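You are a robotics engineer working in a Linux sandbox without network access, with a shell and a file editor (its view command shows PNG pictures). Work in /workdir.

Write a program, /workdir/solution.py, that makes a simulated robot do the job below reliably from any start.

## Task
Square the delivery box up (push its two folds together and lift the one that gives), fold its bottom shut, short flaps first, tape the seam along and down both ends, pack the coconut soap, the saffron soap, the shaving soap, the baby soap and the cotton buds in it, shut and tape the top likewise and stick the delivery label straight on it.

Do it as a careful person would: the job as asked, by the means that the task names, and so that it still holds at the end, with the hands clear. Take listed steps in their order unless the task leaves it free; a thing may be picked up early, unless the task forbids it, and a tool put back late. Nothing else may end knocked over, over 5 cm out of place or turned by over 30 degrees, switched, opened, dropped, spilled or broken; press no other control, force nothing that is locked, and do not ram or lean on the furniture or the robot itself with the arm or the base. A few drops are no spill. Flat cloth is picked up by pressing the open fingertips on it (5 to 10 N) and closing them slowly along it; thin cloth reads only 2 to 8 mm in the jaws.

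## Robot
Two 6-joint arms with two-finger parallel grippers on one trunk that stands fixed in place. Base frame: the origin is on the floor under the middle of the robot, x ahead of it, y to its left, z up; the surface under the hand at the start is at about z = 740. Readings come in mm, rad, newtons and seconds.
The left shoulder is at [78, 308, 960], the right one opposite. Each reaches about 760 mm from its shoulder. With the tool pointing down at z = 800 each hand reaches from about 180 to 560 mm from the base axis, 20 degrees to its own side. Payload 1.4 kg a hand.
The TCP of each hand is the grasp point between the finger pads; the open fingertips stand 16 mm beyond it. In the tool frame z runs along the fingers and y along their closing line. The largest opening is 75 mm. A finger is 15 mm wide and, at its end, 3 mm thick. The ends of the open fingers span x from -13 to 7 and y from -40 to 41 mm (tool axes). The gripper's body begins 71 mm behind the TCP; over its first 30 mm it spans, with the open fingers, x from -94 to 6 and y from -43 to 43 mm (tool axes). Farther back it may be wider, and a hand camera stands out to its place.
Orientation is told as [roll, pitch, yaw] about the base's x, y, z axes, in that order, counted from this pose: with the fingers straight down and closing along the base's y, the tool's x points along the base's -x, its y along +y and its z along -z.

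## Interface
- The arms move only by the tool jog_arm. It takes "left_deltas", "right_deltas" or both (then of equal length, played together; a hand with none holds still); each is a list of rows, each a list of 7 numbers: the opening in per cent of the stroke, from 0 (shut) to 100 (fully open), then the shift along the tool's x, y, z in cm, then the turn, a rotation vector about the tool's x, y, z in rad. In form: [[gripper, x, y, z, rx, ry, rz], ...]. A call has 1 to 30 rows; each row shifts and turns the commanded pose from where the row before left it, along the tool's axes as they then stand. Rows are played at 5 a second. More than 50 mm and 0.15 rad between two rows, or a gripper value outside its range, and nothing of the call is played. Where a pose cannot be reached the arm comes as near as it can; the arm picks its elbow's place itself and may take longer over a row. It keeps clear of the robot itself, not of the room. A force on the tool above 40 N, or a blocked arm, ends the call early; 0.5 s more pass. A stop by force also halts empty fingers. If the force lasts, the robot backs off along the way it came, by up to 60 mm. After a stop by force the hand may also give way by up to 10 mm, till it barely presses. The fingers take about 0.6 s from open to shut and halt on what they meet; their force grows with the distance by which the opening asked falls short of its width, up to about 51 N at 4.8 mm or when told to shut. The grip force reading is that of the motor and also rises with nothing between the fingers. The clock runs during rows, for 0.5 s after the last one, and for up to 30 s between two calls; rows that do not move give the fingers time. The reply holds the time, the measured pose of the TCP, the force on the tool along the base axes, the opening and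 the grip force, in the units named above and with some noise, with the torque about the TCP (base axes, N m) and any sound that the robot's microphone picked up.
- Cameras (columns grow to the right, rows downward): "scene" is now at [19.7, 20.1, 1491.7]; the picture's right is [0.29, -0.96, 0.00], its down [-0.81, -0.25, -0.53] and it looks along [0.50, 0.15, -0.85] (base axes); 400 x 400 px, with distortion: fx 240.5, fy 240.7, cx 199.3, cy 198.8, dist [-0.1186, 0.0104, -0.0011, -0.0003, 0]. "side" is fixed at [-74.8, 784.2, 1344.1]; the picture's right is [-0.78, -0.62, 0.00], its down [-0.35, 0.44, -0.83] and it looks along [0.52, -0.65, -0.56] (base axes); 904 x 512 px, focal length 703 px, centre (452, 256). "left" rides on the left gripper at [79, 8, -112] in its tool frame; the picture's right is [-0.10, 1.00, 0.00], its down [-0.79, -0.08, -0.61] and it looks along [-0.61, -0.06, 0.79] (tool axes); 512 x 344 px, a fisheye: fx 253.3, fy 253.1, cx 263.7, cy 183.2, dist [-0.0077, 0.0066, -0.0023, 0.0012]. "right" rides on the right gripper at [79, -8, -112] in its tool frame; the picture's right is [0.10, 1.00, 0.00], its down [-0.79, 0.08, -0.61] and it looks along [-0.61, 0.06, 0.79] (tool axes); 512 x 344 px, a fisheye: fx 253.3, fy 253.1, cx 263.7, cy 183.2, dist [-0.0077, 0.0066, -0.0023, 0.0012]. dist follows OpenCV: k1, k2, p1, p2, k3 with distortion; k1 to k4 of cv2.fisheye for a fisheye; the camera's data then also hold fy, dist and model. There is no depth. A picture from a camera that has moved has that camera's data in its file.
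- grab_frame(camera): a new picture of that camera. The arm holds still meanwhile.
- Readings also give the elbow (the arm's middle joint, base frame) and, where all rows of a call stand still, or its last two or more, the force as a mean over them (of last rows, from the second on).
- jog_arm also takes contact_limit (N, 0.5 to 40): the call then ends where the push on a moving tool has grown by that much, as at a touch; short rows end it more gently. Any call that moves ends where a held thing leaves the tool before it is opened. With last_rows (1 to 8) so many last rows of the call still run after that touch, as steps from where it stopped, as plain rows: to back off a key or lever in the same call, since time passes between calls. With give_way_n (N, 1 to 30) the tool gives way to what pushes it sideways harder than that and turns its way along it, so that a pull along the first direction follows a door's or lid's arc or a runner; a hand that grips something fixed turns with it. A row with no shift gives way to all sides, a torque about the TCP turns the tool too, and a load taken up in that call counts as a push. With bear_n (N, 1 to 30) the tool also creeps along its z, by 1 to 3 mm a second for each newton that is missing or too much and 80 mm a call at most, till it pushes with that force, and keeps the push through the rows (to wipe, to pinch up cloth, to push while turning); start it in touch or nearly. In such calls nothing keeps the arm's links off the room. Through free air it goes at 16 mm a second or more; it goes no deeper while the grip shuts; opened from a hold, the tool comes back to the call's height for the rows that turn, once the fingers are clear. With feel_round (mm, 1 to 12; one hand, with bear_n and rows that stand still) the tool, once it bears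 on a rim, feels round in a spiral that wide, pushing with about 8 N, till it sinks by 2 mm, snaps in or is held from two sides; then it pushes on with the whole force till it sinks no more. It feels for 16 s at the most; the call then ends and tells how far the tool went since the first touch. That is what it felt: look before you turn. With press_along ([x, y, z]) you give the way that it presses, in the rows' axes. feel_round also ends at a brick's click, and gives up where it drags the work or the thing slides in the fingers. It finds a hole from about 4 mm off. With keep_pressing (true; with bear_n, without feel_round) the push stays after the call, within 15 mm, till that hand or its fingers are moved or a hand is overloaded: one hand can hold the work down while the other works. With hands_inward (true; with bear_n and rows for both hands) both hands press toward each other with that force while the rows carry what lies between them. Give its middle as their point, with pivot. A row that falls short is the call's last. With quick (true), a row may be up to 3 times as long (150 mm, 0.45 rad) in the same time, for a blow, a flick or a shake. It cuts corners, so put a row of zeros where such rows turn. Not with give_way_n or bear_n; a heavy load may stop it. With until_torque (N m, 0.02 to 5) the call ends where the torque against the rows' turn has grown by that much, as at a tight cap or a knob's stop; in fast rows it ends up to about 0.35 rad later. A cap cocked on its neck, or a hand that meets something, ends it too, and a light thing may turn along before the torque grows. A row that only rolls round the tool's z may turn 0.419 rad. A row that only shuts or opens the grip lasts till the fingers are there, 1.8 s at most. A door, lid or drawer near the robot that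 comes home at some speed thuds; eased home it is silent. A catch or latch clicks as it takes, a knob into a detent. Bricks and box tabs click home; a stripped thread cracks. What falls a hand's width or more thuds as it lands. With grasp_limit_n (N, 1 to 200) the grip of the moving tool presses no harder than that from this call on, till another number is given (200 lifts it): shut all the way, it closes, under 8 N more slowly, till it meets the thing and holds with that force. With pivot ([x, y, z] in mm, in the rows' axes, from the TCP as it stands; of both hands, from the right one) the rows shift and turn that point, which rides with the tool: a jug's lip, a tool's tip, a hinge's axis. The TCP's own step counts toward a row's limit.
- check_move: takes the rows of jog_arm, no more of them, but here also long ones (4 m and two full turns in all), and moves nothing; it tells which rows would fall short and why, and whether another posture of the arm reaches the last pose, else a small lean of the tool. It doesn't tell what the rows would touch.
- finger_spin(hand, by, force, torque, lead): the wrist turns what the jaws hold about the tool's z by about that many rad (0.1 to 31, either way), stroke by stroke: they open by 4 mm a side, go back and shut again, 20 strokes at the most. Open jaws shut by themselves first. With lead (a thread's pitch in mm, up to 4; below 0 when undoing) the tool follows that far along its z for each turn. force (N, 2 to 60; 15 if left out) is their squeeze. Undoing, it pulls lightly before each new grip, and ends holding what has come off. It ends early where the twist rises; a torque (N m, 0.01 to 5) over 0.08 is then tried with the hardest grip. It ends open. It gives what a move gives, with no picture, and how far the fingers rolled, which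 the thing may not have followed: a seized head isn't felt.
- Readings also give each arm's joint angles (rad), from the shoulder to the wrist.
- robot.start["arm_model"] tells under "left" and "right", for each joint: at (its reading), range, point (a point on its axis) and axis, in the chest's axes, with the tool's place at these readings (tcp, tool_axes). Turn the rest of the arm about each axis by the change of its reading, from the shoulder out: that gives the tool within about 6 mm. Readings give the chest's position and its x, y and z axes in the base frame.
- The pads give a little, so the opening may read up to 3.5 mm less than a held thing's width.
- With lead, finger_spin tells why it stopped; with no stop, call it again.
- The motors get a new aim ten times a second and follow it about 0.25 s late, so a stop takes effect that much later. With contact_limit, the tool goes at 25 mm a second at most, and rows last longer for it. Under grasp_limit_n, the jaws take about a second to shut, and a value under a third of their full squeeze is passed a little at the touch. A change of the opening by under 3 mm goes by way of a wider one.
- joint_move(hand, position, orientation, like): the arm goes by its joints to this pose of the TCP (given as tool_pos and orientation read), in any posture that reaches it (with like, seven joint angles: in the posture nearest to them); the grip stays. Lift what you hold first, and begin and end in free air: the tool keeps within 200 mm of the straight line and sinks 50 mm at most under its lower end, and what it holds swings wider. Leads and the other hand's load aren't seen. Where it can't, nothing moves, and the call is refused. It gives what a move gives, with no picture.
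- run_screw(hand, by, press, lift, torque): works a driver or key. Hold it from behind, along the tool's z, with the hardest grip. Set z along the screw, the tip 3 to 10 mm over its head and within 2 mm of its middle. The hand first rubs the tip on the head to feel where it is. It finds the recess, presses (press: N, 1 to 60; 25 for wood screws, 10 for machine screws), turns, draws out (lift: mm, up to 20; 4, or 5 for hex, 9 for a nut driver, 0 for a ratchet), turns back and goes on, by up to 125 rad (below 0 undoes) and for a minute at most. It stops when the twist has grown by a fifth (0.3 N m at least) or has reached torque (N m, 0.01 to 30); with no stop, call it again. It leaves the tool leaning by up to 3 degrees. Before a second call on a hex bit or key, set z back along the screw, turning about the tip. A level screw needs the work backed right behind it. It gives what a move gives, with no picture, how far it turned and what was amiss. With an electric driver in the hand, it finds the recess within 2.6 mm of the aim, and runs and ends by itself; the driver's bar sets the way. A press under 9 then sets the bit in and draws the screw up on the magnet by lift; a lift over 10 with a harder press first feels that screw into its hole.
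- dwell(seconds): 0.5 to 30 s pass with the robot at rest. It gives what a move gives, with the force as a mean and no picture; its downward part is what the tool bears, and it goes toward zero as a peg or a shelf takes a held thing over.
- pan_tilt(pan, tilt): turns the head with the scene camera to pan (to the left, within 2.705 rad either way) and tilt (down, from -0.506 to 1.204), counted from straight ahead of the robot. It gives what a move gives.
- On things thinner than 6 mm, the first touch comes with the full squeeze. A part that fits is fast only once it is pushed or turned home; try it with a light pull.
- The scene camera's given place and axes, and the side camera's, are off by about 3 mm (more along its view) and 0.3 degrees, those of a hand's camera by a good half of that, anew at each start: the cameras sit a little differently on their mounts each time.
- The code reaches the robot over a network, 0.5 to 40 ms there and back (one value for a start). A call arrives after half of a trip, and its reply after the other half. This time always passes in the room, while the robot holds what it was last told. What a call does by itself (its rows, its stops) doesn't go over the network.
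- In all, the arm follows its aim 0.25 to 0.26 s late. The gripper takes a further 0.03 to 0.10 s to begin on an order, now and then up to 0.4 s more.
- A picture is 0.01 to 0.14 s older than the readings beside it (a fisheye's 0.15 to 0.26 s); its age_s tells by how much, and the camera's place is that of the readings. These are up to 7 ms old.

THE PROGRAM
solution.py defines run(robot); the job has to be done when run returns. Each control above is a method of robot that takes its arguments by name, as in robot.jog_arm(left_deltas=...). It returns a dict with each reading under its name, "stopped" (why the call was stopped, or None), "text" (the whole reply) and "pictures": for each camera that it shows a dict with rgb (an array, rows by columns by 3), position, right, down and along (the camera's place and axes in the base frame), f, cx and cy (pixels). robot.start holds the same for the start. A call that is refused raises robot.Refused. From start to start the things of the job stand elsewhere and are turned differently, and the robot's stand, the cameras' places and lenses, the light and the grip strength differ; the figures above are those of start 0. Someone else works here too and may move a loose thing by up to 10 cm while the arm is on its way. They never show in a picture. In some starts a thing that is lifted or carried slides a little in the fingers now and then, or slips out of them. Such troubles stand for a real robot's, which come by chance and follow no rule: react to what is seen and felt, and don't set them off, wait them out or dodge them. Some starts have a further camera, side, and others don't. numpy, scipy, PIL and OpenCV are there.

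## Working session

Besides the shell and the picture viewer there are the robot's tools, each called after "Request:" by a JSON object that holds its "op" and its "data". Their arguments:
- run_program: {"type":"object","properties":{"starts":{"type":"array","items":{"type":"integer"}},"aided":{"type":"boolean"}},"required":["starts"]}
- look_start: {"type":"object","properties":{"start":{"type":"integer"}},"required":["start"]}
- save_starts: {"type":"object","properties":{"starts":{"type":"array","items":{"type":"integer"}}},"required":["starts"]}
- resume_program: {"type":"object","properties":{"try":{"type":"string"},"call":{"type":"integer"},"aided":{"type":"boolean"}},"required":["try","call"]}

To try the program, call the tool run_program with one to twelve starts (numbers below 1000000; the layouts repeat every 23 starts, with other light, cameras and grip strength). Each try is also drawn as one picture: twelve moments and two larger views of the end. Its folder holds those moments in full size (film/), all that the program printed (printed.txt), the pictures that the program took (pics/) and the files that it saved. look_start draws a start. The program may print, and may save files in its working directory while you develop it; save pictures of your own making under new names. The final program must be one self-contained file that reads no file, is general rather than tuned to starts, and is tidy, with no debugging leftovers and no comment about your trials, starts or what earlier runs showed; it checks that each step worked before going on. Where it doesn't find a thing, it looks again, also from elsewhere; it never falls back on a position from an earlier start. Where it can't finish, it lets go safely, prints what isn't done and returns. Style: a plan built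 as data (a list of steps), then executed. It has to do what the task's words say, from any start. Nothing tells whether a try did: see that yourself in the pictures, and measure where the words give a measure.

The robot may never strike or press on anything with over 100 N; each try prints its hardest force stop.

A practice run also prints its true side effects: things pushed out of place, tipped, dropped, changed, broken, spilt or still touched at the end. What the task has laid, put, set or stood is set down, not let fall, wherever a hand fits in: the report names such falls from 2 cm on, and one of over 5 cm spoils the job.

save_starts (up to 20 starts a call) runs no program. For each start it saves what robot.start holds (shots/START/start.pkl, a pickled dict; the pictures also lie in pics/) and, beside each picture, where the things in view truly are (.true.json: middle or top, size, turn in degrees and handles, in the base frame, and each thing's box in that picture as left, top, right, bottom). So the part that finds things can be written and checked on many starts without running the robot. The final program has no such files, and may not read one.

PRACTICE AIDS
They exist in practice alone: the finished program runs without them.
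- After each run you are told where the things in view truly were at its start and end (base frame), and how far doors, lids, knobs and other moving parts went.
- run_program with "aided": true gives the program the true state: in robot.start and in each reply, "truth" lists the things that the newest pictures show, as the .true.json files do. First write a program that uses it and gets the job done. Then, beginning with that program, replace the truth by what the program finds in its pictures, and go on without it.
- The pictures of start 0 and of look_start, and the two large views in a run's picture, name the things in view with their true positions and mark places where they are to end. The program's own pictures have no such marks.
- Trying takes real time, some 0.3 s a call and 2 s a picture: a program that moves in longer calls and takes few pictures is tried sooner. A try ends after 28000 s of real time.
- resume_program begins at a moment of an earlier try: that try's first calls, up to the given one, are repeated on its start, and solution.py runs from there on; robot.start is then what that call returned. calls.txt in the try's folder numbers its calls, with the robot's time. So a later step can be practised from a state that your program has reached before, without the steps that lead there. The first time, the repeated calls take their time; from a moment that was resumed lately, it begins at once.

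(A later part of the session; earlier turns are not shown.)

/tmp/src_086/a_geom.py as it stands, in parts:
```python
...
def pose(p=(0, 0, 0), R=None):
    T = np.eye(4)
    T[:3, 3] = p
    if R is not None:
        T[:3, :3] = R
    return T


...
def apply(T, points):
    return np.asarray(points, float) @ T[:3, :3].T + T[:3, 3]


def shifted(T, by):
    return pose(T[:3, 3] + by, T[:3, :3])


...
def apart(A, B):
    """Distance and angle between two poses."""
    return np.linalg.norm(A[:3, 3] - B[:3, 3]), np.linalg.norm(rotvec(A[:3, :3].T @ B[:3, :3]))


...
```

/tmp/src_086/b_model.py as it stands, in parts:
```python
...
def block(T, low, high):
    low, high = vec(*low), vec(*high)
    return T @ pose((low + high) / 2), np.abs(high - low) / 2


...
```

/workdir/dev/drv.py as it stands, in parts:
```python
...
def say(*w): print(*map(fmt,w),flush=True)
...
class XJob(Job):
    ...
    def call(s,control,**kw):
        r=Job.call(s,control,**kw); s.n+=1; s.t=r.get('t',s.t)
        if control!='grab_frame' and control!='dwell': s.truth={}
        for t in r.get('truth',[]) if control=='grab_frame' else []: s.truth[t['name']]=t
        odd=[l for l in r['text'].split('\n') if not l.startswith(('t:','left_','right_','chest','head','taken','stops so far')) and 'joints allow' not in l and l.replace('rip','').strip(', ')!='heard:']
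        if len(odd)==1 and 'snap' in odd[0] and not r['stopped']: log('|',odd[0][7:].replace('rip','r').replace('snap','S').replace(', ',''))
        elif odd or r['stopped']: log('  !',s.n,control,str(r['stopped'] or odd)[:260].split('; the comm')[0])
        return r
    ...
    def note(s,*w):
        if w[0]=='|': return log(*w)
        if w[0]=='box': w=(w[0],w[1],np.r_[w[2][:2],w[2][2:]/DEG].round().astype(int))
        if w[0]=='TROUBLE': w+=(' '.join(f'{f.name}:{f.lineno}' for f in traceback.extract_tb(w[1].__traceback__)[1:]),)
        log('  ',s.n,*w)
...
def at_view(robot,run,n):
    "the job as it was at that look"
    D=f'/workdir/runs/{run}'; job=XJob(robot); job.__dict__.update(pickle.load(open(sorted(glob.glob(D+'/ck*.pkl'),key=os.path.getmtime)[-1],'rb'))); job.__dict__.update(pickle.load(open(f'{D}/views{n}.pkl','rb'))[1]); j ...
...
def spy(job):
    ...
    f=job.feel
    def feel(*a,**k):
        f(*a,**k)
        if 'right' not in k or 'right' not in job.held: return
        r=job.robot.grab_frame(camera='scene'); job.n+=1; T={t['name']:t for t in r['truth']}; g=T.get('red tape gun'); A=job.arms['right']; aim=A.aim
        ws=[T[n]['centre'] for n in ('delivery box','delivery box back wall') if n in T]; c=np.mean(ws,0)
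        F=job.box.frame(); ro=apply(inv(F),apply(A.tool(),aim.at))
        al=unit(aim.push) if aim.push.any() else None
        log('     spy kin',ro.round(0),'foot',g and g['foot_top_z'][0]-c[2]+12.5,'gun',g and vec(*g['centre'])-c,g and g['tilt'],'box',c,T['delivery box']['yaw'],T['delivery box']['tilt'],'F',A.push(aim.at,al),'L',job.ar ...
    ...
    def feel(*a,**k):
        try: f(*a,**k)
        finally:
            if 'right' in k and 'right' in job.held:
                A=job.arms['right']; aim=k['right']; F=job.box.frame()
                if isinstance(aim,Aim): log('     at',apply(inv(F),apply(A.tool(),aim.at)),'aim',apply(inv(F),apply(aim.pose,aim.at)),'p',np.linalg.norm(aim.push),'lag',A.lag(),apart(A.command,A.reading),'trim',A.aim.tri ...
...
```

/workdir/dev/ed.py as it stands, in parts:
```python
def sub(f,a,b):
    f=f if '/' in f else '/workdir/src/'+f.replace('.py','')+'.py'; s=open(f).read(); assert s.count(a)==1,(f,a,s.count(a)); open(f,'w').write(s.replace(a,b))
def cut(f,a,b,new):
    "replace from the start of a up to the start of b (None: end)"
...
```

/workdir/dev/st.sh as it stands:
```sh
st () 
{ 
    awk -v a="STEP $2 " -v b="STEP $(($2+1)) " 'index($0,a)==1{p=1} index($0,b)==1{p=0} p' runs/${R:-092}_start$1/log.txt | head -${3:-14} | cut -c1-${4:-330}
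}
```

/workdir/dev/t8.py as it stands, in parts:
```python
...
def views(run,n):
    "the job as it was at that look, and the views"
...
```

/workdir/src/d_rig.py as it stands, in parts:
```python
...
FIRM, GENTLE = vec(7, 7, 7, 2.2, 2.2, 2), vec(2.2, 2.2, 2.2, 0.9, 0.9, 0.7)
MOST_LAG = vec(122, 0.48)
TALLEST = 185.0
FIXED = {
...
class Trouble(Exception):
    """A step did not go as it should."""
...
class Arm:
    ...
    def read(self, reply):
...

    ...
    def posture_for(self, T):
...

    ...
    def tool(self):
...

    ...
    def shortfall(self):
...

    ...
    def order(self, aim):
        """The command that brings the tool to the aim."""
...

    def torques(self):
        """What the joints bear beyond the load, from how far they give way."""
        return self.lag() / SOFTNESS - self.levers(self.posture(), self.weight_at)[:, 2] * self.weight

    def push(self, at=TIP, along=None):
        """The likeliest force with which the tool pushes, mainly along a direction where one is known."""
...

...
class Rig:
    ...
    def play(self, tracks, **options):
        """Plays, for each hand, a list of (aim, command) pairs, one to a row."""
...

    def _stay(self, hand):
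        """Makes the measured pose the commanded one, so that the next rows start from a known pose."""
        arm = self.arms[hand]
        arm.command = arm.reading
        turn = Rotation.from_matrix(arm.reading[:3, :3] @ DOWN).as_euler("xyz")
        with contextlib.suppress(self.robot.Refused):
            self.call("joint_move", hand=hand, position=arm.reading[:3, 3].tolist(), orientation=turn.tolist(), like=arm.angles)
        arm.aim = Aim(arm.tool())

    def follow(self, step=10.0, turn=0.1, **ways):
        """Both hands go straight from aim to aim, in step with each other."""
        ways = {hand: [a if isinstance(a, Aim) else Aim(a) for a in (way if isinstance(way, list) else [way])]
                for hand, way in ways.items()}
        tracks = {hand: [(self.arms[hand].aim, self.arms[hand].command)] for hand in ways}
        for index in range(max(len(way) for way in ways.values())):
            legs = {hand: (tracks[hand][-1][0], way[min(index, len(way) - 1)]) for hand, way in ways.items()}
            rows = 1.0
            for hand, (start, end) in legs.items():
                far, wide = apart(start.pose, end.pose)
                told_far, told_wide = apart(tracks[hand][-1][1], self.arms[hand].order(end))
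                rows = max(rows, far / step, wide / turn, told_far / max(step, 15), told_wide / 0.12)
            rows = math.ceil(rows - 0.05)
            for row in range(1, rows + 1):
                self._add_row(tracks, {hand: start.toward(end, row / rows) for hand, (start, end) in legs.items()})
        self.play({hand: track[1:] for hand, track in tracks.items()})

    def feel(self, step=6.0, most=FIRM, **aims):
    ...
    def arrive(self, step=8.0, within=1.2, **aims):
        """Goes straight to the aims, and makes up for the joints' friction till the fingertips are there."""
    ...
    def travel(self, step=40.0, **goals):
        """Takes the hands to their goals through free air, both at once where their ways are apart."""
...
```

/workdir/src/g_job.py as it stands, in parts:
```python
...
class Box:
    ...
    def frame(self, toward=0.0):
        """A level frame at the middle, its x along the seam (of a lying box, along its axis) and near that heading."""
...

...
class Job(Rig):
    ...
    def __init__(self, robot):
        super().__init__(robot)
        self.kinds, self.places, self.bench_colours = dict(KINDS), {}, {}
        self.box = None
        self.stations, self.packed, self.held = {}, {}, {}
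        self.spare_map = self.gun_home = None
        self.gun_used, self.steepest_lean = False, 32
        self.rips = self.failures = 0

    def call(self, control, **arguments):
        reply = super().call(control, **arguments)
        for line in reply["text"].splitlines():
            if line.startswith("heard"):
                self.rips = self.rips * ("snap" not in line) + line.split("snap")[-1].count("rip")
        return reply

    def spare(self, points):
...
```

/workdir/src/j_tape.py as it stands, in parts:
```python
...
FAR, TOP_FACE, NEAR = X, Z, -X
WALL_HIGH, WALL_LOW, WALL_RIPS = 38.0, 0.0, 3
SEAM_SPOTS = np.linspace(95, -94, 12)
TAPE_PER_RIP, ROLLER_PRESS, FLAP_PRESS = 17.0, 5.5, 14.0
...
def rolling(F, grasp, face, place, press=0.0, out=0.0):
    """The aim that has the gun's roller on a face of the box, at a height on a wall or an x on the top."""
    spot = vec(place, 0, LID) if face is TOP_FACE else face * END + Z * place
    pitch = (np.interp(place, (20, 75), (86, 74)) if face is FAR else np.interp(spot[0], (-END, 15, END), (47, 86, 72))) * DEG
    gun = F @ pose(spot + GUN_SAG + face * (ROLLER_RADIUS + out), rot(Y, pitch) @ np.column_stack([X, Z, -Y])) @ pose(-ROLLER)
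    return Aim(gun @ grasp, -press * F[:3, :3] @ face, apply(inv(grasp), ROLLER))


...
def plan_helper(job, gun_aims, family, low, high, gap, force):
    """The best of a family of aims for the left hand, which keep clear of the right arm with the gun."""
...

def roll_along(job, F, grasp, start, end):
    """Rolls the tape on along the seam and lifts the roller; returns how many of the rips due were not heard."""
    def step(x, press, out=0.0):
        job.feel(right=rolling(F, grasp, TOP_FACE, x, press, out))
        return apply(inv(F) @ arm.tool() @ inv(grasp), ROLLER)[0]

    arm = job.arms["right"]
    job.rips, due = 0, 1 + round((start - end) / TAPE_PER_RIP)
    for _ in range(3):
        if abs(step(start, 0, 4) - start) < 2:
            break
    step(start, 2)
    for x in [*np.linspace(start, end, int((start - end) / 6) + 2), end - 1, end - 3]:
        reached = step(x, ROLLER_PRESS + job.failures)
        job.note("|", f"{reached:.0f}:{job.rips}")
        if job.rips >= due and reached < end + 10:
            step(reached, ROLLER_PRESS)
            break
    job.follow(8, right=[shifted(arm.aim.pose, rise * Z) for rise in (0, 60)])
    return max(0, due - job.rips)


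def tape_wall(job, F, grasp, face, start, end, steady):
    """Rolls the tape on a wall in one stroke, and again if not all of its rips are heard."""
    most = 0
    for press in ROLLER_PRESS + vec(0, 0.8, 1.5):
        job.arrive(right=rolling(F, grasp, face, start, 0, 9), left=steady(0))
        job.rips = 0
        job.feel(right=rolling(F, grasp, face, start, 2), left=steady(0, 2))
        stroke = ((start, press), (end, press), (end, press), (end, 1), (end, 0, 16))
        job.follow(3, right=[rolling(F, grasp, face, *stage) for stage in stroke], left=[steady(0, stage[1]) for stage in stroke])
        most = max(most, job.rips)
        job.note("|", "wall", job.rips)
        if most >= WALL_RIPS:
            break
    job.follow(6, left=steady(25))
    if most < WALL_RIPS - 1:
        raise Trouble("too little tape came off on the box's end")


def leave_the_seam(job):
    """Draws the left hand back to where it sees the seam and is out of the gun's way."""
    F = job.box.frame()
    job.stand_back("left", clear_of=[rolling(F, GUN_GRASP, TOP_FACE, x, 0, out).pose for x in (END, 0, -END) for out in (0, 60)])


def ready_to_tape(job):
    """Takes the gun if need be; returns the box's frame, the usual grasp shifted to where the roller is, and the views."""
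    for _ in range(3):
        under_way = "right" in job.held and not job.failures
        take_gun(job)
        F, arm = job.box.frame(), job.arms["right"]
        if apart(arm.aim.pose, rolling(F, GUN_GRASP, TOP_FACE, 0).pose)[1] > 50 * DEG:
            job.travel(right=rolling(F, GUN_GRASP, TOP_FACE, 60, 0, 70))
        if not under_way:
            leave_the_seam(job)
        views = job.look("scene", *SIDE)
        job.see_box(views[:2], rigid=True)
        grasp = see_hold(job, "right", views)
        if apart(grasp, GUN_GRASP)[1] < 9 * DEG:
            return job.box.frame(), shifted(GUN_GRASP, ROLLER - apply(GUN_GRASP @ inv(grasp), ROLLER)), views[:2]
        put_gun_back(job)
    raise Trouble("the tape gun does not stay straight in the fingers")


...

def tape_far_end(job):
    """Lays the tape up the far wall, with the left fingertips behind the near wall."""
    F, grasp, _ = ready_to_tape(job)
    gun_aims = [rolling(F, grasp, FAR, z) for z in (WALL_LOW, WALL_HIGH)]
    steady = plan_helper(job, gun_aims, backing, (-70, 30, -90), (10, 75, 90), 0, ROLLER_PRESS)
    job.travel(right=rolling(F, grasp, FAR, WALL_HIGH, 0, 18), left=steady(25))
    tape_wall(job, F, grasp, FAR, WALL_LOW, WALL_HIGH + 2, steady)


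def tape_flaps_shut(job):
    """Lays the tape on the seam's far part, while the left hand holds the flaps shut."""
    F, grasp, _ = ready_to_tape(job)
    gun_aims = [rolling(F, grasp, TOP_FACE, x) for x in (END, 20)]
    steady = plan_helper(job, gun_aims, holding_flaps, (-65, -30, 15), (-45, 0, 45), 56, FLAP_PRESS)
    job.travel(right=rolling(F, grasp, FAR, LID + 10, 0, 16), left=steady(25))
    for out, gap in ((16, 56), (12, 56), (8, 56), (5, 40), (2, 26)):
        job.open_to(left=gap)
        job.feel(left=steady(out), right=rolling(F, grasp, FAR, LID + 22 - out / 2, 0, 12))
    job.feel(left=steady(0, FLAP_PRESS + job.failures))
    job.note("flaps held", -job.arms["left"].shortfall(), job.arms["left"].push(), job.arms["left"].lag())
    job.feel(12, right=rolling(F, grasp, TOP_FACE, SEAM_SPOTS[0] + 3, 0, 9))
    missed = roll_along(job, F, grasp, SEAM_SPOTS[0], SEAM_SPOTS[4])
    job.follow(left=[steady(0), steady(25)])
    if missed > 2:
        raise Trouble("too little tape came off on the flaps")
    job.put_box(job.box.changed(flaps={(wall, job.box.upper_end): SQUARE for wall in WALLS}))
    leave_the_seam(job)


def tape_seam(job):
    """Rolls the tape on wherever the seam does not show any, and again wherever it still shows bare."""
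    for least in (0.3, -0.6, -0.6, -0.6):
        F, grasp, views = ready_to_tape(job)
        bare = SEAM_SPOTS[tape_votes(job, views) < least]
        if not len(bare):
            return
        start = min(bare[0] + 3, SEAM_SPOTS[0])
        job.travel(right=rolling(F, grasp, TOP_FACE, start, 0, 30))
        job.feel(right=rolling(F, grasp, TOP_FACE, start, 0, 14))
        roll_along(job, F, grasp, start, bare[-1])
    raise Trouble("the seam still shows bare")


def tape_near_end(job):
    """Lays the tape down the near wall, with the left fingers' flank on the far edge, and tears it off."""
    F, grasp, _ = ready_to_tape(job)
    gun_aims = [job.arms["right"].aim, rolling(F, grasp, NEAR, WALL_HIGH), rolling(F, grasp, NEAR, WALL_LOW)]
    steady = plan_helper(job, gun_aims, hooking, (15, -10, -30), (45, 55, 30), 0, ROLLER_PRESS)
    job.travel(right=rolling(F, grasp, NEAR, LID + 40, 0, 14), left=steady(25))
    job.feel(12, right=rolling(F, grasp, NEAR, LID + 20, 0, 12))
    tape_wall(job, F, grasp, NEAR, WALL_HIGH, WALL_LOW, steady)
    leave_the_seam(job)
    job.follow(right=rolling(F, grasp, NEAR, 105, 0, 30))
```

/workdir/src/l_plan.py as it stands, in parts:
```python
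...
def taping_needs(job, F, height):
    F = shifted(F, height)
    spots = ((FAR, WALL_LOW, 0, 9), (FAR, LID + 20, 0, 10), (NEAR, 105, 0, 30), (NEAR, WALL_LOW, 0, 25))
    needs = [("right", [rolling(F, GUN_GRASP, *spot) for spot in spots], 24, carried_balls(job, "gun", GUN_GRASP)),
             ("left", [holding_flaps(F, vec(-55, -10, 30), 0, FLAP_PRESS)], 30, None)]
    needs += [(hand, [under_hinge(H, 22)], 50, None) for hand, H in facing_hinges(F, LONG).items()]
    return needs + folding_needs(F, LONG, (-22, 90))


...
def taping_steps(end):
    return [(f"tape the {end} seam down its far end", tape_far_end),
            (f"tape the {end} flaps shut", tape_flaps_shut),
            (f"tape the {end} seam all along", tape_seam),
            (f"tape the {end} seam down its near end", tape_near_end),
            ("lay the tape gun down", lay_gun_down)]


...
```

```bash
cd /workdir && . dev/st.sh; st 9 10 24 260; echo; st 7 24 20 260; echo; st 5 7; st 5 8; st 5 9; st 5 10; cat dev/t8.py
```

```text
STEP 10 call 416 t 772: tape the bottom seam down its near end 
   420 box 0.87 [0 0 0 88] | err [3 -1 1] f=90 r=90 b=90 l=90 c=87 
   420 hold gun 0.41 [0.12 -0.10 -0.35] [0.24 -0.09 0.12] [0.32 0.94 0.60] 
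   420 helper 11 [16 55 -30] 
  ! 421 jog_arm stopped in row 12 (right hand): the arm was blocked; the commanded pose is now the measured one [-0.00 -0.01 0.02 -0.01 0.00 -0.00] [-0.00 -0.04 -0.04 -0.23 -0.00 -0.08] 
   423 TROUBLE stopped in row 12 (right hand): the arm was blocked; the commanded pose is now the measured one tape_near_end:357 travel:348 follow:214 play:188 
   429 box 0.64 [1 1 1 87] | err [3 -1 1] f=90 r=90 b=90 l=90 c=87 
   436 box 0.90 [0 0 0 87] | err [4 -1 1] f=90 r=90 b=90 l=90 c=87 
   436 hold gun 0.29 [1.6 -0.19 -1.6] [0.34 -1.9 -0.13] [0.43 0.18 0.59] 
   436 helper 10 [15 55 -30] 
  ! 437 jog_arm stopped in row 12 (right hand): the arm was blocked; the commanded pose is now the measured one [-0.01 0.02 -0.02 0.00 0.01 0.00] [-0.00 -0.05 -0.04 -0.23 0.00 -0.09] 
   439 TROUBLE stopped in row 12 (right hand): the arm was blocked; the commanded pose is now the measured one tape_near_end:357 travel:348 follow:214 play:188 
   445 box 0.65 [0 0 0 87] | err [3 -1 1] f=90 r=90 b=90 l=90 c=87 
   452 box 0.90 [0 0 0 87] | err [4 -1 1] f=90 r=90 b=90 l=90 c=87 
   452 hold gun 0.31 [-0.89 0.26 1.7] [-0.16 -4.8 -0.58] [0.65 -0.48 1.1] 
   452 helper 10 [15 55 -30] 
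  ! 453 jog_arm stopped in row 12 (right hand): the arm was blocked; the commanded pose is now the measured one [-0.00 0.00 0.01 -0.02 0.00 -0.00] [0.01 -0.04 -0.04 -0.23 -0.01 -0.09] 
   455 TROUBLE stopped in row 12 (right hand): the arm was blocked; the commanded pose is now the measured one tape_near_end:357 travel:348 follow:214 play:188 
  ! 456 jog_arm stopped in row 1 (right hand): the arm was blocked; the commanded pose is now the measured one [0.00 -0.00 0.00 0.00 -0.00 0.00] [0.00 -0.03 -0.04 -0.19 -0.01 -0.07] 
   458 TROUBLE stopped in row 1 (right hand): the arm was blocked; the commanded pose is now the measured one recover:222 let_go:212 follow:214 play:188 
FAILED step 10 call 458: Stopped('stopped in row 1 (right hand): the arm was blocked; the commanded pose is now the measured one') attempt:234 recover:222 let_go:212 follow:214 play:188 

STEP 24 call 863 t 1494: tape the top seam down its near end 
   867 box 0.81 [0 0 0 89] | err [3 0 0] f=90 r=90 b=90 l=90 c=89 
   867 hold gun 0.30 [-0.53 -0.51 -2.5] [-0.96 -1.7 0.37] [-0.84 0.32 -0.37] 
   867 helper 26 [34 7.5 -28] | wall 1 
  ! 878 jog_arm ['heard: snap, rip'] [-0.01 -0.01 0.01 0.06 -0.00 -0.00] [-0.00 -0.01 -0.04 -0.13 -0.03 -0.07] | wall 1 
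  ! 884 jog_arm ['heard: snap, rip, rip, rip, snap, rip'] [-0.00 -0.01 0.00 0.01 0.01 -0.01] [0.01 -0.03 -0.03 -0.11 -0.01 -0.03] | wall 1 
   885 TROUBLE too little tape came off on the box's end tape_near_end:359 tape_wall:265 
  ! 888 jog_arm ['heard: snap'] [0.00 -0.03 0.01 0.01 -0.01 -0.01] [0.01 -0.02 -0.02 -0.00 0.05 0.06] 
   893 box 0.66 [-2 0 1 89] | err [3 -1 0] f=90 r=90 b=90 l=90 c=89 
   900 box 0.91 [-1 0 0 89] | err [2 -1 0] f=90 r=90 b=90 l=90 c=89 
   900 hold gun 0.28 [-1.4 -0.18 -2.4] [0.27 -2.4 0.62] [0.12 -0.35 -0.37] 
   900 helper 8.6 [18 55 -30] 
  ! 905 jog_arm stopped in row 1 (right hand): the arm was blocked; the commanded pose is now the measured one [-0.01 -0.02 0.01 0.02 -0.00 -0.01] [0.02 -0.05 -0.05 -0.20 -0.02 -0.08] 
   907 TROUBLE stopped in row 1 (right hand): the arm was blocked; the commanded pose is now the measured one tape_near_end:359 tape_wall:254 arrive:230 feel:219 follow:214 play:188 
   915 box 0.66 [-10 -2 2 89] | err [2 -2 0] f=90 r=90 b=90 l=90 c=89 
   922 box 0.93 [0 0 0 89] | err [2 -1 0] f=90 r=90 b=90 l=90 c=89 
   922 hold gun 0.28 [-0.96 0.05 -2.8] [0.05 -2.0 0.71] [0.36 0.45 -0.15] 
   922 helper 11 [15 55 -30] | wall 1 
  ! 934 jog_arm ['heard: snap, rip, rip, rip, snap, rip'] [-0.00 0.00 -0.01 0.01 0.00 0.00] [0.00 -0.02 -0.02 -0.11 -0.00 -0.03] | wall 1 
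  ! 938 jog_arm ['heard: snap, rip'] [-0.01 0.02 -0.00 0.05 -0.00 0.01] [-0.01 -0.01 -0.03 -0.13 -0.03 -0.07] | wall 1 

STEP 7 call 254 t 515: tape the bottom seam down its far end 
   254 gun lean 5.8 6.0 
   257 close look gun 0.87 (1.8 0.00) | err [0 1] 0 
   262 close look gun 0.76 (1.8 0.00) | err [0 -1] 0 
   267 close look gun 0.53 (1.9 0.00) | err [0 -3] 0 
   268 gun gap 22 
   275 box 0.85 [0 0 0 89] | err [1 0 1] f=53 r=88 b=53 l=88 c=89 
   275 hold gun 0.52 [-0.77 -0.12 -0.10] [-0.83 0.22 -0.69] [0.06 1.6 0.62] 
   275 helper 33 [-1.4 32 41] | wall 1 
  ! 283 jog_arm ['heard: snap'] [0.01 -0.01 0.00 0.01 -0.01 0.01] [-0.00 -0.02 -0.03 -0.06 0.00 -0.01] | wall 1 
  ! 288 jog_arm ['heard: snap'] [0.01 -0.01 -0.00 0.01 -0.01 0.01] [-0.00 -0.03 -0.02 -0.07 0.00 -0.01] | wall 2 
   cpu 5.2 
STEP 8 call 293 t 590: tape the bottom flaps shut 
   297 box 0.79 [3 -20 0 89] | err [-3 -1 1] f=52 r=87 b=52 l=87 c=90 
   297 hold gun 0.38 [-0.01 0.17 -0.41] [-0.05 -1.4 -0.49] [0.66 1.2 -0.55] 
   297 helper 40 [-65 -5.6 42] 
   304 flaps held [3.7 -4.3 0.48] [-0.60 0.53 -13] [0.01 0.04 0.07 0.15 -0.07 0.01] | 92:1 | 92:1 | 92:1 | 82:2 | 73:2 | 65:3 | 63:3 | 53:3 | 48:4 | 44:4 | 38:4 | 34:4 | 24:5 
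   cpu 3.7 
STEP 9 call 324 t 628: tape the bottom seam all along 
   328 box 0.89 [0 1 1 89] | err [2 -1 1] f=90 r=90 b=90 l=90 c=90 
   328 hold gun 0.49 [2.0 0.01 -2.4] [-0.04 0.23 -0.02] [0.41 0.55 0.72] 
   328 tape [2.0 2.0 2.0 2.0 4.0 -3.5 -3.7 -3.7 -3.8 -3.7 -3.8 -3.8] | 8:1 | 8:1 | 7:1 | -5:2 | -13:2 | -18:3 | -27:3 | -30:3 | -36:4 | -43:4 | -49:4 | -53:5 | -58:5 | -67:5 | -73:6 | -77:6 | -83:6 | -90:7 
   356 box 0.72 [0 0 0 89] | err [1 0 1] f=90 r=90 b=90 l=90 c=90 
   356 hold gun 0.29 [-2.3 0.50 1.5] [0.51 -2.6 -0.82] [1.0 0.06 0.48] 
   356 tape [2.0 2.0 2.0 2.0 2.0 2.0 2.0 2.0 2.0 2.0 2.0 1.00] 
   cpu 5.3 
STEP 10 call 356 t 660: tape the bottom seam down its near end 
   360 box 0.71 [0 0 0 89] | err [1 0 1] f=90 r=90 b=90 l=90 c=90 
   360 hold gun 0.29 [-2.2 0.51 1.4] [0.55 -2.6 -0.81] [1.0 0.06 0.49] 
   360 helper 35 [15 43 25] | wall 3 
  ! 370 jog_arm ['heard: snap'] [0.01 -0.02 -0.03 -0.11 -0.01 -0.04] 
   cpu 3.8 
"""offline: stations and make_room plans on the surveyed layouts"""
import sys; sys.path.insert(0,'/workdir/dev')
import drv; from drv import *
drv.log=say
class Fake: start=pickle.load(open('/workdir/shots/4/start.pkl','rb'))
def fake(k):
    P,G,A=pickle.load(open(f'/tmp/sc{k}.pkl','rb')); job=XJob(Fake); job.truth={}; job.ground=G; job.things['room']=G.beyond
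    for n,T in P.items(): job.put(n,T) if n!='box' else job.put_box(Box(T@LYING,FLAT))
    return job
if __name__=='__main__':
  for k in eval(sys.argv[1]):
    job=fake(k); t=time.time(); job.note=lambda *w:print(*map(fmt,w[1:]),end=' | '); print(k,fmt(job.box.frame()),end=' '); plan_stations(job); label_approach(job)
    print([n[:3] for n in GOODS if job.spare(lattice(job.things[n])).min()<0],round(time.time()-t))
def load(f):
    job=XJob(Fake); job.__dict__.update(pickle.load(open(glob.glob(f)[0],'rb'))); job.truth={}; return job
def views(run,n):
    "the job as it was at that look, and the views"
    D=sorted(glob.glob(f'/workdir/runs/{run}*'))[0]; job=load(sorted(glob.glob(D+'/ck*.pkl'),key=os.path.getmtime)[-1]); V,d=pickle.load(open(f'{D}/views{n}.pkl','rb')); job.__dict__.update(d); return job,[fat(v) for v in V]
def draw(V,blocks,screens=(),size=420,out='/workdir/view/a.jpg',zoom=None):
    ims=[]
    for v in V:
        o=Outline(v,blocks,screens,4.); p=v.project(corners(blocks)); c=(p.min(0)+p.max(0))/2; s=zoom or size/(1.5*np.ptp(p,axis=0).max()+10)
        M=np.array([[s,0,size/2-s*c[0]],[0,s,size/2-s*c[1]]]); im=cv2.warpAffine(v.rgb,M,(size,size),flags=cv2.INTER_CUBIC); im=(255*(im/255.)**.75).astype(np.uint8)
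        for q,k in zip(o.pixels,o.outer): cv2.circle(im,tuple((M@np.r_[q,1]).round().astype(int).tolist()),1,(0,255,0) if k else (255,255,0),-1)
        ims.append(im)
    cv2.imwrite(out,np.hstack(ims)[...,::-1])
def face_pics(job,V,face,scale=2):
    F=job.box.frame(); ims=[]
    a,b=np.meshgrid(np.arange(120,-120,-1/scale) if face=='top' else np.arange(70,-50,-1/scale),np.arange(60,-60,-1/scale),indexing='ij')
    P=np.dstack([a,b,0*a+LID] if face=='top' else [0*a+(END if face=='far' else -END),b,a])
    for v in V:
        p=v.project(apply(F,P)); im=sample(v.rgb,p).copy(); im[~v.usable(p)]//=2; ims.append((255*(im/255.)**.75).astype(np.uint8))
    return ims
```

```bash
cd /workdir && cat > /tmp/e.py <<'EOF'
from ed import *
import inspect,ed; print(inspect.getsource(ed))
from t8 import *
job,V=views('092_start9',420); A=job.arms['right']; F=job.box.frame()
def sag(aim):
    w=A.weight; a=A.order(aim); A.weight=0; b=A.order(Aim(aim.pose)); A.weight=w
    return apart(a,b)[0]/1.07
def at(x,z,p,press=(0,0,0)):
    gun=F@pose((x,0,z),rot(Y,p*DEG)@np.column_stack([X,Z,-Y]))@pose(-ROLLER)
    return Aim(gun@GUN_GRASP,press,apply(inv(GUN_GRASP),ROLLER))
for x in (-100,-50,0,50,100):
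    print(x,[(p,round(sag(at(x,130,p))),round(A.posture_for(at(x,130,p).pose)[1],2),round(A.posture_for(at(x,70,p).pose)[1],2)) for p in (47,60,72,86)])
print([(z,round(sag(rolling(F,GUN_GRASP,NEAR,z,p)))) for z in (38,0) for p in (0,2,5.5,8)])
print([(z,round(sag(rolling(F,GUN_GRASP,FAR,z,p)))) for z in (38,0) for p in (0,2,5.5,8)])
EOF
dev/py /tmp/e.py; grep -h -B0 -A3 "STEP 7 \|STEP 21 " runs/092_start*/log.txt >/dev/null; for s in 16 13 5 2 3 4 9 18 7 10; do echo -n "$s: "; awk '/^STEP/{s=$2} (s==7||s==21){n=split($0,a,"wall "); for(i=2;i<=n;i++) printf "%s ", substr(a[i],1,1); if($0~/heard/){match($0,/heard: [a-z, ]*/); printf "(%s) ", substr($0,RSTART+7,RLENGTH-7)}} (s==8||s==22)&&/ box /&&!d[s]++{match($0,/\[[-0-9 ]*\]/); printf "moved %s ;  ", substr($0,RSTART,RLENGTH)}' runs/092_start$s/log.txt; echo; done
```

```text
def sub(f,a,b):
    f=f if '/' in f else '/workdir/src/'+f.replace('.py','')+'.py'; s=open(f).read(); assert s.count(a)==1,(f,a,s.count(a)); open(f,'w').write(s.replace(a,b))
def cut(f,a,b,new):
    "replace from the start of a up to the start of b (None: end)"
    f=f if '/' in f else '/workdir/src/'+f.replace('.py','')+'.py'; s=open(f).read(); assert s.count(a)==1,(f,a,s.count(a)); i=s.index(a); j=len(s) if b is None else s.index(b,i+len(a)); open(f,'w').write(s[:i]+new+s[j:])

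-100 [(47, 44, np.float64(0.77), np.float64(0.56)), (60, 42, np.float64(0.93), np.float64(0.71)), (72, 38, np.float64(0.82), np.float64(0.82)), (86, 33, np.float64(0.69), np.float64(0.69))]
-50 [(47, 44, np.float64(0.84), np.float64(0.63)), (60, 41, np.float64(0.81), np.float64(0.8)), (72, 37, np.float64(0.7), np.float64(0.7)), (86, 32, np.float64(0.6), np.float64(0.6))]
0 [(47, 43, np.float64(0.8), np.float64(0.73)), (60, 40, np.float64(0.7), np.float64(0.7)), (72, 36, np.float64(0.61), np.float64(0.61)), (86, 32, np.float64(0.53), np.float64(0.53))]
50 [(47, 42, np.float64(0.69), np.float64(0.69)), (60, 39, np.float64(0.61), np.float64(0.61)), (72, 36, np.float64(0.54), np.float64(0.54)), (86, 32, np.float64(0.47), np.float64(0.47))]
100 [(47, 42, np.float64(0.6), np.float64(0.6)), (60, 39, np.float64(0.53), np.float64(0.54)), (72, 36, np.float64(0.48), np.float64(0.48)), (86, 33, np.float64(0.27), np.float64(0.42))]
[(38, 43), (38, 50), (38, 66), (38, 78), (0, 41), (0, 49), (0, 65), (0, 78)]
[(38, 34), (38, 26), (38, 35), (38, 50), (0, 33), (0, 25), (0, 34), (0, 50)]
16: 2 1 2 (snap) moved [4 -7 -1 90] ;  2 (snap, rip, rip) 2 (snap) 2 (snap) moved [1 -1 -1 89] ;  
13: 2 2 (snap) 1 (snap) moved [1 -12 0 89] ;  2 1 (snap) 2 (snap) moved [1 1 -1 89] ;  
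5: 1 1 (snap) 2 (snap) moved [3 -20 0 89] ;  1 1 (snap) 1 (snap) (snap) 2 (snap, rip, rip) 1 (snap) 1 (snap) moved [1 -2 0 90] ;  
2: 2 2 (snap) 2 (snap) moved [2 -15 1 88] ;  1 (snap, rip) 1 (snap) 2 (snap) moved [4 -1 -4 90] ;  
3: 2 2 (snap) 2 (snap) moved [4 -12 0 89] ;  1 1 (snap) 2 (snap) moved [6 -2 -4 89] ;  
4: 2 2 (snap) 2 (snap) moved [3 -8 0 88] ;  2 2 (snap) 2 (snap) moved [3 -1 -1 90] ;  
9: 2 2 2 (snap) moved [4 -9 1 88] ;  
18: 2 2 (snap) 2 (snap) moved [3 -12 1 88] ;  
7: 2 1 (snap) 2 (snap) moved [5 -8 0 88] ;  1 (snap, rip) 2 (snap) 2 (snap) moved [3 2 -1 89] ;  
10: 2 2 (snap) 1 (snap) moved [4 -14 1 88] ;  3 moved [7 -1 -2 90] ;  
```

```bash
cd /workdir && cat > /tmp/e.py <<'EOF'
from ed import *
# by-joints moves for a sagging arm
sub('d_rig','MOST_LAG = vec(122, 0.48)\n','MOST_LAG, MOST_SAG = vec(122, 0.48), 41.0\n')
sub('d_rig','''    def torques(self):
''','''    def hangs_low(self, aim):
        """Whether the load alone holds the tool so far under its command that a jog would end as blocked."""
        lifted = Aim(aim.pose, -self.weight * Z, self.weight_at)
        return not aim.push.any() and apart(self.order(Aim(aim.pose)), self.order(lifted))[0] > MOST_SAG

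    def torques(self):
''')
cut('d_rig','    def _stay(self, hand):','    def follow(','''    def _by_joints(self, hand, command):
        arm, turn = self.arms[hand], Rotation.from_matrix(command[:3, :3] @ DOWN).as_euler("xyz")
        self.call("joint_move", hand=hand, position=command[:3, 3].tolist(), orientation=turn.tolist(), like=arm.angles)
        arm.command = command

    def _stay(self, hand):
        """Makes the measured pose the commanded one, so that the next rows start from a known pose."""
        arm = self.arms[hand]
        arm.command = arm.reading
        with contextlib.suppress(self.robot.Refused):
            self._by_joints(hand, arm.reading)
        arm.aim = Aim(arm.tool())

    def _carry(self, hand, track):
        """Takes a heavily loaded arm along its track by its joints, a short stretch at a time."""
        arm = self.arms[hand]
        for index, (aim, command) in enumerate(track, 1):
            if index == len(track) or max(vec(*apart(arm.command, command)) / (40, 0.25)) > 1:
                self._by_joints(hand, command)
                arm.aim = aim

''')
sub('d_rig','''        self.play({hand: track[1:] for hand, track in tracks.items()})
''','''        heavy = [hand for hand, track in tracks.items() if self.arms[hand].weight and self.arms[hand].hangs_low(track[-1][0])]
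        if not heavy:
            return self.play({hand: track[1:] for hand, track in tracks.items()})
        for hand, track in tracks.items():
            self._carry(hand, track[1:]) if hand in heavy else self.play({hand: track[1:]})
''')
sub('g_job','''                self.rips = self.rips * ("snap" not in line) + line.split("snap")[-1].count("rip")
        return reply
''','''                self.heard += line
        return reply

    def rips(self):
        """The most rips of the tape that have been heard without its snapping."""
        return max(run.count("rip") for run in self.heard.split("snap"))
''')
sub('g_job','self.rips = self.failures = 0','self.heard, self.failures = "", 0')
sub('j_tape','''    pitch = (np.interp(place, (20, 75), (86, 74)) if face is FAR else np.interp(spot[0], (-END, 15, END), (47, 86, 72))) * DEG
    gun = F @ pose(spot + GUN_SAG + face * (ROLLER_RADIUS + out), rot(Y, pitch) @ np.column_stack([X, Z, -Y])) @ pose(-ROLLER)
''','''    pitch = 47 if face is NEAR else np.interp(place, (20, 85) if face is FAR else (15, END), (86, 72))
    gun = F @ pose(spot + GUN_SAG + face * (ROLLER_RADIUS + out), rot(Y, pitch * DEG) @ rot(X, SQUARE)) @ pose(-ROLLER)
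''')
sub('j_tape','job.rips, due = 0, 1 +','job.heard, due = "", 1 +')
sub('j_tape','{job.rips}','{job.rips()}'); sub('j_tape','if job.rips >= due','if job.rips() >= due')
sub('j_tape','        job.rips = 0\n','        job.heard = ""\n'); sub('j_tape','max(most, job.rips)','max(most, job.rips())'); sub('j_tape','"wall", job.rips)','"wall", job.rips())')
sub('j_tape','gun_aims = [job.arms["right"].aim, rolling(F, grasp, NEAR, WALL_HIGH), rolling(F, grasp, NEAR, WALL_LOW)]','gun_aims = [rolling(F, grasp, NEAR, z) for z in (WALL_HIGH, WALL_LOW)]')
EOF
dev/py /tmp/e.py; grep -n "rips" src/*.py | grep -v "rips()" | cut -c1-120
cat > solution.py <<'EOF'
import sys; sys.path.insert(0,'/workdir/dev')
sys.modules.pop('drv',None)
from drv import *
def run(robot):
    job=at_view(robot,'092_start9',420); job.__dict__.pop('rips',0); job.heard=''; A=job.arms['right']; L=job.arms['left']
    def where(F,g): return apply(inv(F)@A.tool()@inv(g),ROLLER)-GUN_SAG
    f=job._by_joints
    def bj(h,c):
        t=job.t; f(h,c); say('jm',job.t-t,where(job.box.frame(),GUN_GRASP),apart(A.command,A.reading))
    job._by_joints=bj
    tape_near_end(job); say(job.heard)
    job._by_joints=f
    job.travel(right=rolling(job.box.frame(),GUN_GRASP,TOP_FACE,60,0,70)); job.failures=0
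    for lo,press in ((-6,5.5),(0,5.5)):
        F,grasp,_=ready_to_tape(job)
        steady=plan_helper(job,[rolling(F,grasp,FAR,z) for z in (0,38)],backing,(-70,30,-90),(10,75,90),0,ROLLER_PRESS)
        job.travel(right=rolling(F,grasp,FAR,WALL_HIGH,0,18),left=steady(25))
        job.arrive(right=rolling(F,grasp,FAR,lo,0,7),left=steady(0)); job.heard=''; say('at',where(F,grasp))
        for z,p in [(lo,2)]+[(z,press) for z in range(lo,50,6)]:
            job.feel(right=rolling(F,grasp,FAR,z,p),left=steady(0,p)); say(z,where(F,grasp),job.heard.replace('heard: ',' '),L.shortfall())
        job.follow(right=[rolling(F,grasp,FAR,z,0),rolling(F,grasp,FAR,z,0,16),rolling(F,grasp,FAR,120,0,16)],left=[steady(0),steady(25)])
        leave_the_seam(job)
    ready_to_tape(job)
EOF
```

```text
src/g_job.py:68:    def rips(self):
src/g_job.py:69:        """The most rips of the tape that have been heard without its snapping."""
src/j_tape.py:133:    """Grips the gun's handle; the gun comes round square to the jaws as they shut."""
src/j_tape.py:229:    """Rolls the tape on along the seam and lifts the roller; returns how many of the rips due were no
src/j_tape.py:247:    return max(0, due - job.rips)
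src/j_tape.py:251:    """Rolls the tape on a wall in one stroke, and again if not all of its rips are heard."""
```

Request:
{"op": "resume_program", "data": {"try": "092_start9", "call": 420, "aided": true}}

```text
start 9: the program crashed; ended at 813 s after 31 calls; force stops 0; side effects: order gun is still touched; picture: runs/095_start9/film.png
truly, at the start (base frame, mm): delivery box middle [312.0, 64.0, 742.0], turned -78.0 degrees; coconut soap middle [274.0, 240.0, 766.0], turned -108.0 degrees; delivery box inside top [268.0, 54.0, 813.0], turned -78.0 degrees; saffron soap middle [363.0, 229.0, 766.0], turned 80.0 degrees; shaving soap middle [527.0, 27.0, 760.0], turned 174.0 degrees; baby soap middle [465.0, 234.0, 764.0], turned 142.0 degrees; cotton buds middle [535.0, 114.0, 762.0], turned 97.0 degrees; delivery label middle [312.0, -307.0, 815.0], turned -114.0 degrees; delivery box back bottom flap middle [257.0, -91.0, 751.0], turned to 0.0 degrees (shut 90.0, open 0.0); delivery box back wall middle [342.0, -73.0, 751.0], turned to 178.0 degrees (shut 90.0, open 0.0); delivery box right bottom flap middle [267.0, -120.0, 744.0], turned to -0.0 degrees (shut 90.0, open 0.0); delivery box right wall middle [348.0, -103.0, 744.0], turned to 2.0 degrees (shut 90.0, open 0.0); delivery box front bottom flap middle [227.0, 45.0, 742.0], turned to 0.0 degrees (shut 90.0, open 0.0); delivery box left bottom flap middle [225.0, 75.0, 748.0], turned to 0.0 degrees (shut 90.0, open 0.0); delivery box back top flap middle [426.0, -55.0, 751.0], turned to 0.0 degrees (shut 90.0, open 0.0); delivery box left wall middle [305.0, 93.0, 748.0], turned to 2.0 degrees (shut 90.0, open 0.0)
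truly, at the end (base frame, mm): delivery box middle [424.0, -11.0, 861.0], turned -1.0 degrees; coconut soap middle [259.0, 266.0, 766.0], turned 85.0 degrees; delivery box inside top [425.0, 61.0, 906.0], turned -1.0 degrees; saffron soap middle [552.0, 238.0, 766.0], turned 88.0 degrees; shaving soap middle [557.0, 151.0, 760.0], turned 99.0 degrees; baby soap middle [478.0, 251.0, 764.0], turned 128.0 degrees; cotton buds middle [350.0, 293.0, 762.0], turned 5.0 degrees; delivery label middle [312.0, -307.0, 815.0], turned -114.0 degrees; delivery box right wall middle [530.0, 60.0, 861.0], turned to 87.3 degrees (shut 90.0, open 0.0); delivery box right bottom flap middle [494.0, 62.0, 908.0], turned to 89.9 degrees (shut 90.0, open 0.0); red tape gun middle [236.0, 41.0, 948.0], turned -18.0 degrees; delivery box back bottom flap middle [431.0, 97.0, 912.0], turned to 90.3 degrees (shut 90.0, open 0.0); delivery box front bottom flap middle [424.0, 25.0, 912.0], turned to 90.2 degrees (shut 90.0, open 0.0); delivery box right top flap middle [529.0, 60.0, 779.0], turned to 1.3 degrees (shut 90.0, open 0.0); delivery box back wall middle [432.0, 133.0, 861.0], turned to 92.7 degrees (shut 90.0, open 0.0); delivery box leaflet middle [689.0, 45.0, 873.0], turned -90.0 degrees
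truly, parts that move: delivery box back bottom flap turns from 90 (shut) to 0 (open) degrees: 0 at the start, 0 to 90.3 on the way, 90.3 at the end; delivery box back wall turns from 90 (shut) to 0 (open) degrees: 178 at the start, 92.7 to 178 on the way, 92.7 at the end; delivery box right bottom flap turns from 90 (shut) to 0 (open) degrees: -0 at the start, -0 to 90 on the way, 89.9 at the end; delivery box right wall turns from 90 (shut) to 0 (open) degrees: 2 at the start, 2 to 87.3 on the way, 87.3 at the end; delivery box front bottom flap turns from 90 (shut) to 0 (open) degrees: 0 at the start, 0 to 90.3 on the way, 90.2 at the end; delivery box left bottom flap turns from 90 (shut) to 0 (open) degrees: 0 at the start, 0 to 90 on the way, 90 at the end; delivery box back top flap turns from 90 (shut) to 0 (open) degrees: 0 at the start, 0 to 0 on the way, 0 at the end; delivery box left wall turns from 90 (shut) to 0 (open) degrees: 2 at the start, 2 to 87.3 on the way, 87.3 at the end
jm 4.1 [22 24 127] (45 0.17)
jm 1.0 [-30 41 125] (47 0.18)
jm 0.90 [-80 35 114] (51 0.19)
jm 0.90 [-121 10 97] (51 0.18)
jm 0.80 [-134 -7.2 87] (50 0.18)
jm 0.80 [-133 -5.2 78] (47 0.17)
jm 0.80 [-132 -8.7 32] (50 0.18)
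jm 0.70 [-129 -5.9 38] (51 0.18)
jm 0.70 [-129 -4.8 39] (52 0.18)
jm 0.90 [-111 -4.1 11] (60 0.27)
jm 0.80 [-130 -7.0 -4.8] (48 0.18)
jm 0.80 [-135 -7.1 -1.8] (45 0.17)
jm 0.80 [-131 -6.1 34] (47 0.17)
jm 0.80 [-130 -7.7 35] (51 0.18)
jm 0.80 [-128 -5.2 40] (52 0.18)
jm 0.80 [-161 -69 -50] (41 0.15)
jm 0.80 [-160 -71 -51] (42 0.15)
Traceback (most recent call last):
  File "solution.py", line 11, in run
    tape_near_end(job); say(job.heard)
    ~~~~~~~~~~~~~^^^^^
  File "/workdir/src/j_tape.py", line 359, in tape_near_end
    tape_wall(job, F, grasp, NEAR, WALL_HIGH, WALL_LOW, steady)
    ~~~~~~~~~^^^^^^^^^^^^^^^^^^^^^^^^^^^^^^^^^^^^^^^^^^^^^^^^^^
  File "/workdir/src/j_tape.py", line 256, in tape_wall
    job.feel(right=rolling(F, grasp, face, start, 2), left=steady(0, 2))
    ~~~~~~~~^^^^^^^^^^^^^^^^^^^^^^^^^^^^^^^^^^^^^^^^^^^^^^^^^^^^^^^^^^^^
  File "/workdir/src/d_rig.py", line 240, in feel
    self.follow(step, **{hand: self.arms[hand].trimmed(aim, most) for hand, aim in aims.items()})
    ~~~~~~~~~~~^^^^^^^^^^^^^^^^^^^^^^^^^^^^^^^^^^^^^^^^^^^^^^^^^^^^^^^^^^^^^^^^^^^^^^^^^^^^^^^^^^
  File "/workdir/src/d_rig.py", line 233, in follow
    return self.play({hand: track[1:] for hand, track in tracks.items()})
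           ~~~~~~~~~^^^^^^^^^^^^^^^^^^^^^^^^^^^^^^^^^^^^^^^^^^^^^^^^^^^^^
  File "/workdir/src/d_rig.py", line 193, in play
    raise Stopped(reply["stopped"] or "a hand could not go all the way")
d_rig.Stopped: stopped in row 2 (right hand): the arm was blocked; the commanded pose is now the measured one
```

```bash
cd /workdir && cat > /tmp/e.py <<'EOF'
from ed import *
cut('d_rig','    def hangs_low(self, aim):','    def torques(','''    def sag(self, T):
        """How far the load alone holds the tool under its command."""
        return apart(self.order(Aim(T)), self.order(Aim(T, -self.weight * Z, self.weight_at)))[0]

''')
cut('d_rig','    def _stay(self, hand):','    def follow(','''    def _stay(self, hand):
        """Tells the hand to stay where it is, so that the next rows start from a known pose."""
        arm = self.arms[hand]
        arm.command = arm.reading
        arm.aim = Aim(arm.tool())
        with contextlib.suppress(Trouble, self.robot.Refused):
            self._by_joints(hand, arm.order(arm.aim) if arm.weight else arm.reading)

    def _heave(self, hand, track):
        """Takes an arm along its track by its joints: a jog would take the sag under its load for a block."""
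        arm = self.arms[hand]
        for index, (aim, command) in enumerate(track, 1):
            if index == len(track) or max(vec(*apart(arm.command, command)) / (40, 0.25)) > 1:
                self._by_joints(hand, command)
                arm.aim = aim

''')
cut('d_rig','        heavy = [hand for','    def feel(','''        heavy = [hand for hand, track in tracks.items() if self.arms[hand].sag(track[-1][0].pose) > MOST_SAG]
        if not heavy or any(track[-1][0].push.any() for track in tracks.values()):
            return self.play({hand: track[1:] for hand, track in tracks.items()})
        for hand, track in tracks.items():
            self._heave(hand, track[1:]) if hand in heavy else self.play({hand: track[1:]})

''')
sub('j_tape','WALL_HIGH, WALL_LOW, WALL_RIPS = 38.0, 0.0, 3\n','WALL_HIGH, WALL_LOW, WALL_RIPS = 38.0, 4.0, 3\nSWUNG_BACK = (30, 0, 60)\n')
cut('j_tape','    pitch = 47 if','    gun = F','''    pitch = np.interp(out, (20, 60), (47, 75)) if face is NEAR else np.interp(place, (20, 85 if face is FAR else END), (86, 72))
''')
cut('j_tape','def roll_along(','def leave_the_seam(','''def roll_along(job, F, grasp, face, start, end, steady=None):
    """Rolls the tape on in short steps and lifts the roller; returns how many of the rips due were not heard."""
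    def step(place, press, out=0.0):
        job.feel(right=rolling(F, grasp, face, place, press, out), **({"left": steady(0, press)} if steady else {}))
        return (apply(inv(F) @ arm.tool() @ inv(grasp), ROLLER) - GUN_SAG)[0 if face is TOP_FACE else 2]

    arm, way = job.arms["right"], np.sign(end - start)
    job.heard, due = "", 1 + round(abs(end - start) / TAPE_PER_RIP)
    for _ in range(3):
        if abs(step(start, 0, 4) - start) < 2:
            break
    step(start, 2)
    for place in [*np.linspace(start, end, int(abs(end - start) / 6) + 2), end + way, end + 3 * way]:
        reached = step(place, ROLLER_PRESS + job.failures)
        job.note("|", f"{reached:.0f}:{job.rips()}")
        if job.rips() >= due and (end - reached) * way < 10:
            step(reached, ROLLER_PRESS)
            break
    off = [shifted(arm.aim.pose, out * F[:3, :3] @ face) for out in (0, 60 if face is TOP_FACE else 16)]
    job.follow(8, right=off, **({"left": [steady(0), steady(25)]} if steady else {}))
    return max(0, due - job.rips())


''')
cut('j_tape','def tape_far_end(job):','def tape_flaps_shut(','''def tape_end(job, one_pass):
    """Rolls over an end of the box again while not all of the tape's rips have been heard there."""
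    missed = []
    while len(missed) < 3 and 0 not in missed:
        missed.append(one_pass(job))
        job.note("|", "missed", missed[-1])
    if min(missed) > 1:
        raise Trouble("too little tape came off on the box's end")


def up_the_far_end(job):
    """Lays the tape up the far wall, with the left fingertips behind the near wall."""
    F, grasp, _ = ready_to_tape(job)
    gun_aims = [rolling(F, grasp, FAR, z) for z in (WALL_LOW, WALL_HIGH)]
    steady = plan_helper(job, gun_aims, backing, (-70, 30, -90), (10, 75, 90), 0, ROLLER_PRESS)
    job.travel(right=rolling(F, grasp, FAR, WALL_HIGH, 0, 18), left=steady(25))
    job.arrive(right=rolling(F, grasp, FAR, WALL_LOW, 0, 9), left=steady(0))
    return roll_along(job, F, grasp, FAR, WALL_LOW, WALL_HIGH + 2, steady)


''')
sub('j_tape','roll_along(job, F, grasp, SEAM_SPOTS[0]','roll_along(job, F, grasp, TOP_FACE, SEAM_SPOTS[0]')
sub('j_tape','roll_along(job, F, grasp, start, bare','roll_along(job, F, grasp, TOP_FACE, start, bare')
cut('j_tape','def tape_near_end(job):',None,'''def down_the_near_end(job):
    """Lays the tape down the near wall in one stroke, with the left fingers' flank on the far edge, and tears it off."""
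    def gun(*stage, trim=Aim.trim):
        aim = rolling(F, grasp, NEAR, *stage)
        return Aim(aim.pose, aim.push, aim.at, trim)

    F, grasp, _ = ready_to_tape(job)
    press = ROLLER_PRESS + job.failures
    steady = plan_helper(job, [gun(WALL_HIGH), gun(WALL_LOW), gun(*SWUNG_BACK)], hooking, (15, -10, -30), (45, 45, 30), 0, press)
    job.travel(right=gun(*SWUNG_BACK), left=steady(25))
    job.arrive(right=gun(WALL_HIGH, 0, 7), left=steady(0))
    stroke = ((WALL_HIGH, 2), (WALL_HIGH, press), (WALL_HIGH, press), (WALL_LOW, press), (WALL_LOW, press), (WALL_LOW, 1),
              (WALL_LOW, 0, 12), SWUNG_BACK)
    job.heard = ""
    job.follow(6, right=[gun(*stage, trim=job.arms["right"].aim.trim) for stage in stroke],
               left=[steady(0, stage[1]) for stage in stroke[:-1]] + [steady(25)])
    leave_the_seam(job)
    job.follow(right=gun(105, *SWUNG_BACK[1:]))
    return max(0, WALL_RIPS - job.rips())
''')
sub('l_plan','tape_far_end)','tape_end, up_the_far_end)'); sub('l_plan','tape_near_end)','tape_end, down_the_near_end)')
sub('l_plan','(NEAR, 105, 0, 30), (NEAR, WALL_LOW, 0, 25))','(NEAR, *SWUNG_BACK), (NEAR, WALL_LOW, 0, 20))')
sub('j_tape','under_way = "right" in job.held and not job.failures\n','under_way = "right" in job.held and not job.failures\n')
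s=open('solution.py').read()
s=s[:s.index("    tape_near_end(job)")]+'''    p=job.play
    def play(t,**o): say('rows',list(t),max(map(len,t.values()))); p(t,**o)
    job.play=play
    for _ in range(2): say('missed',down_the_near_end(job),job.heard); job.play=p
    job._by_joints=f
    for _ in range(3): say('missed',up_the_far_end(job),job.heard)
    ready_to_tape(job)
'''
open('solution.py','w').write(s)
EOF
dev/py /tmp/e.py
```

```text
(no output)
```

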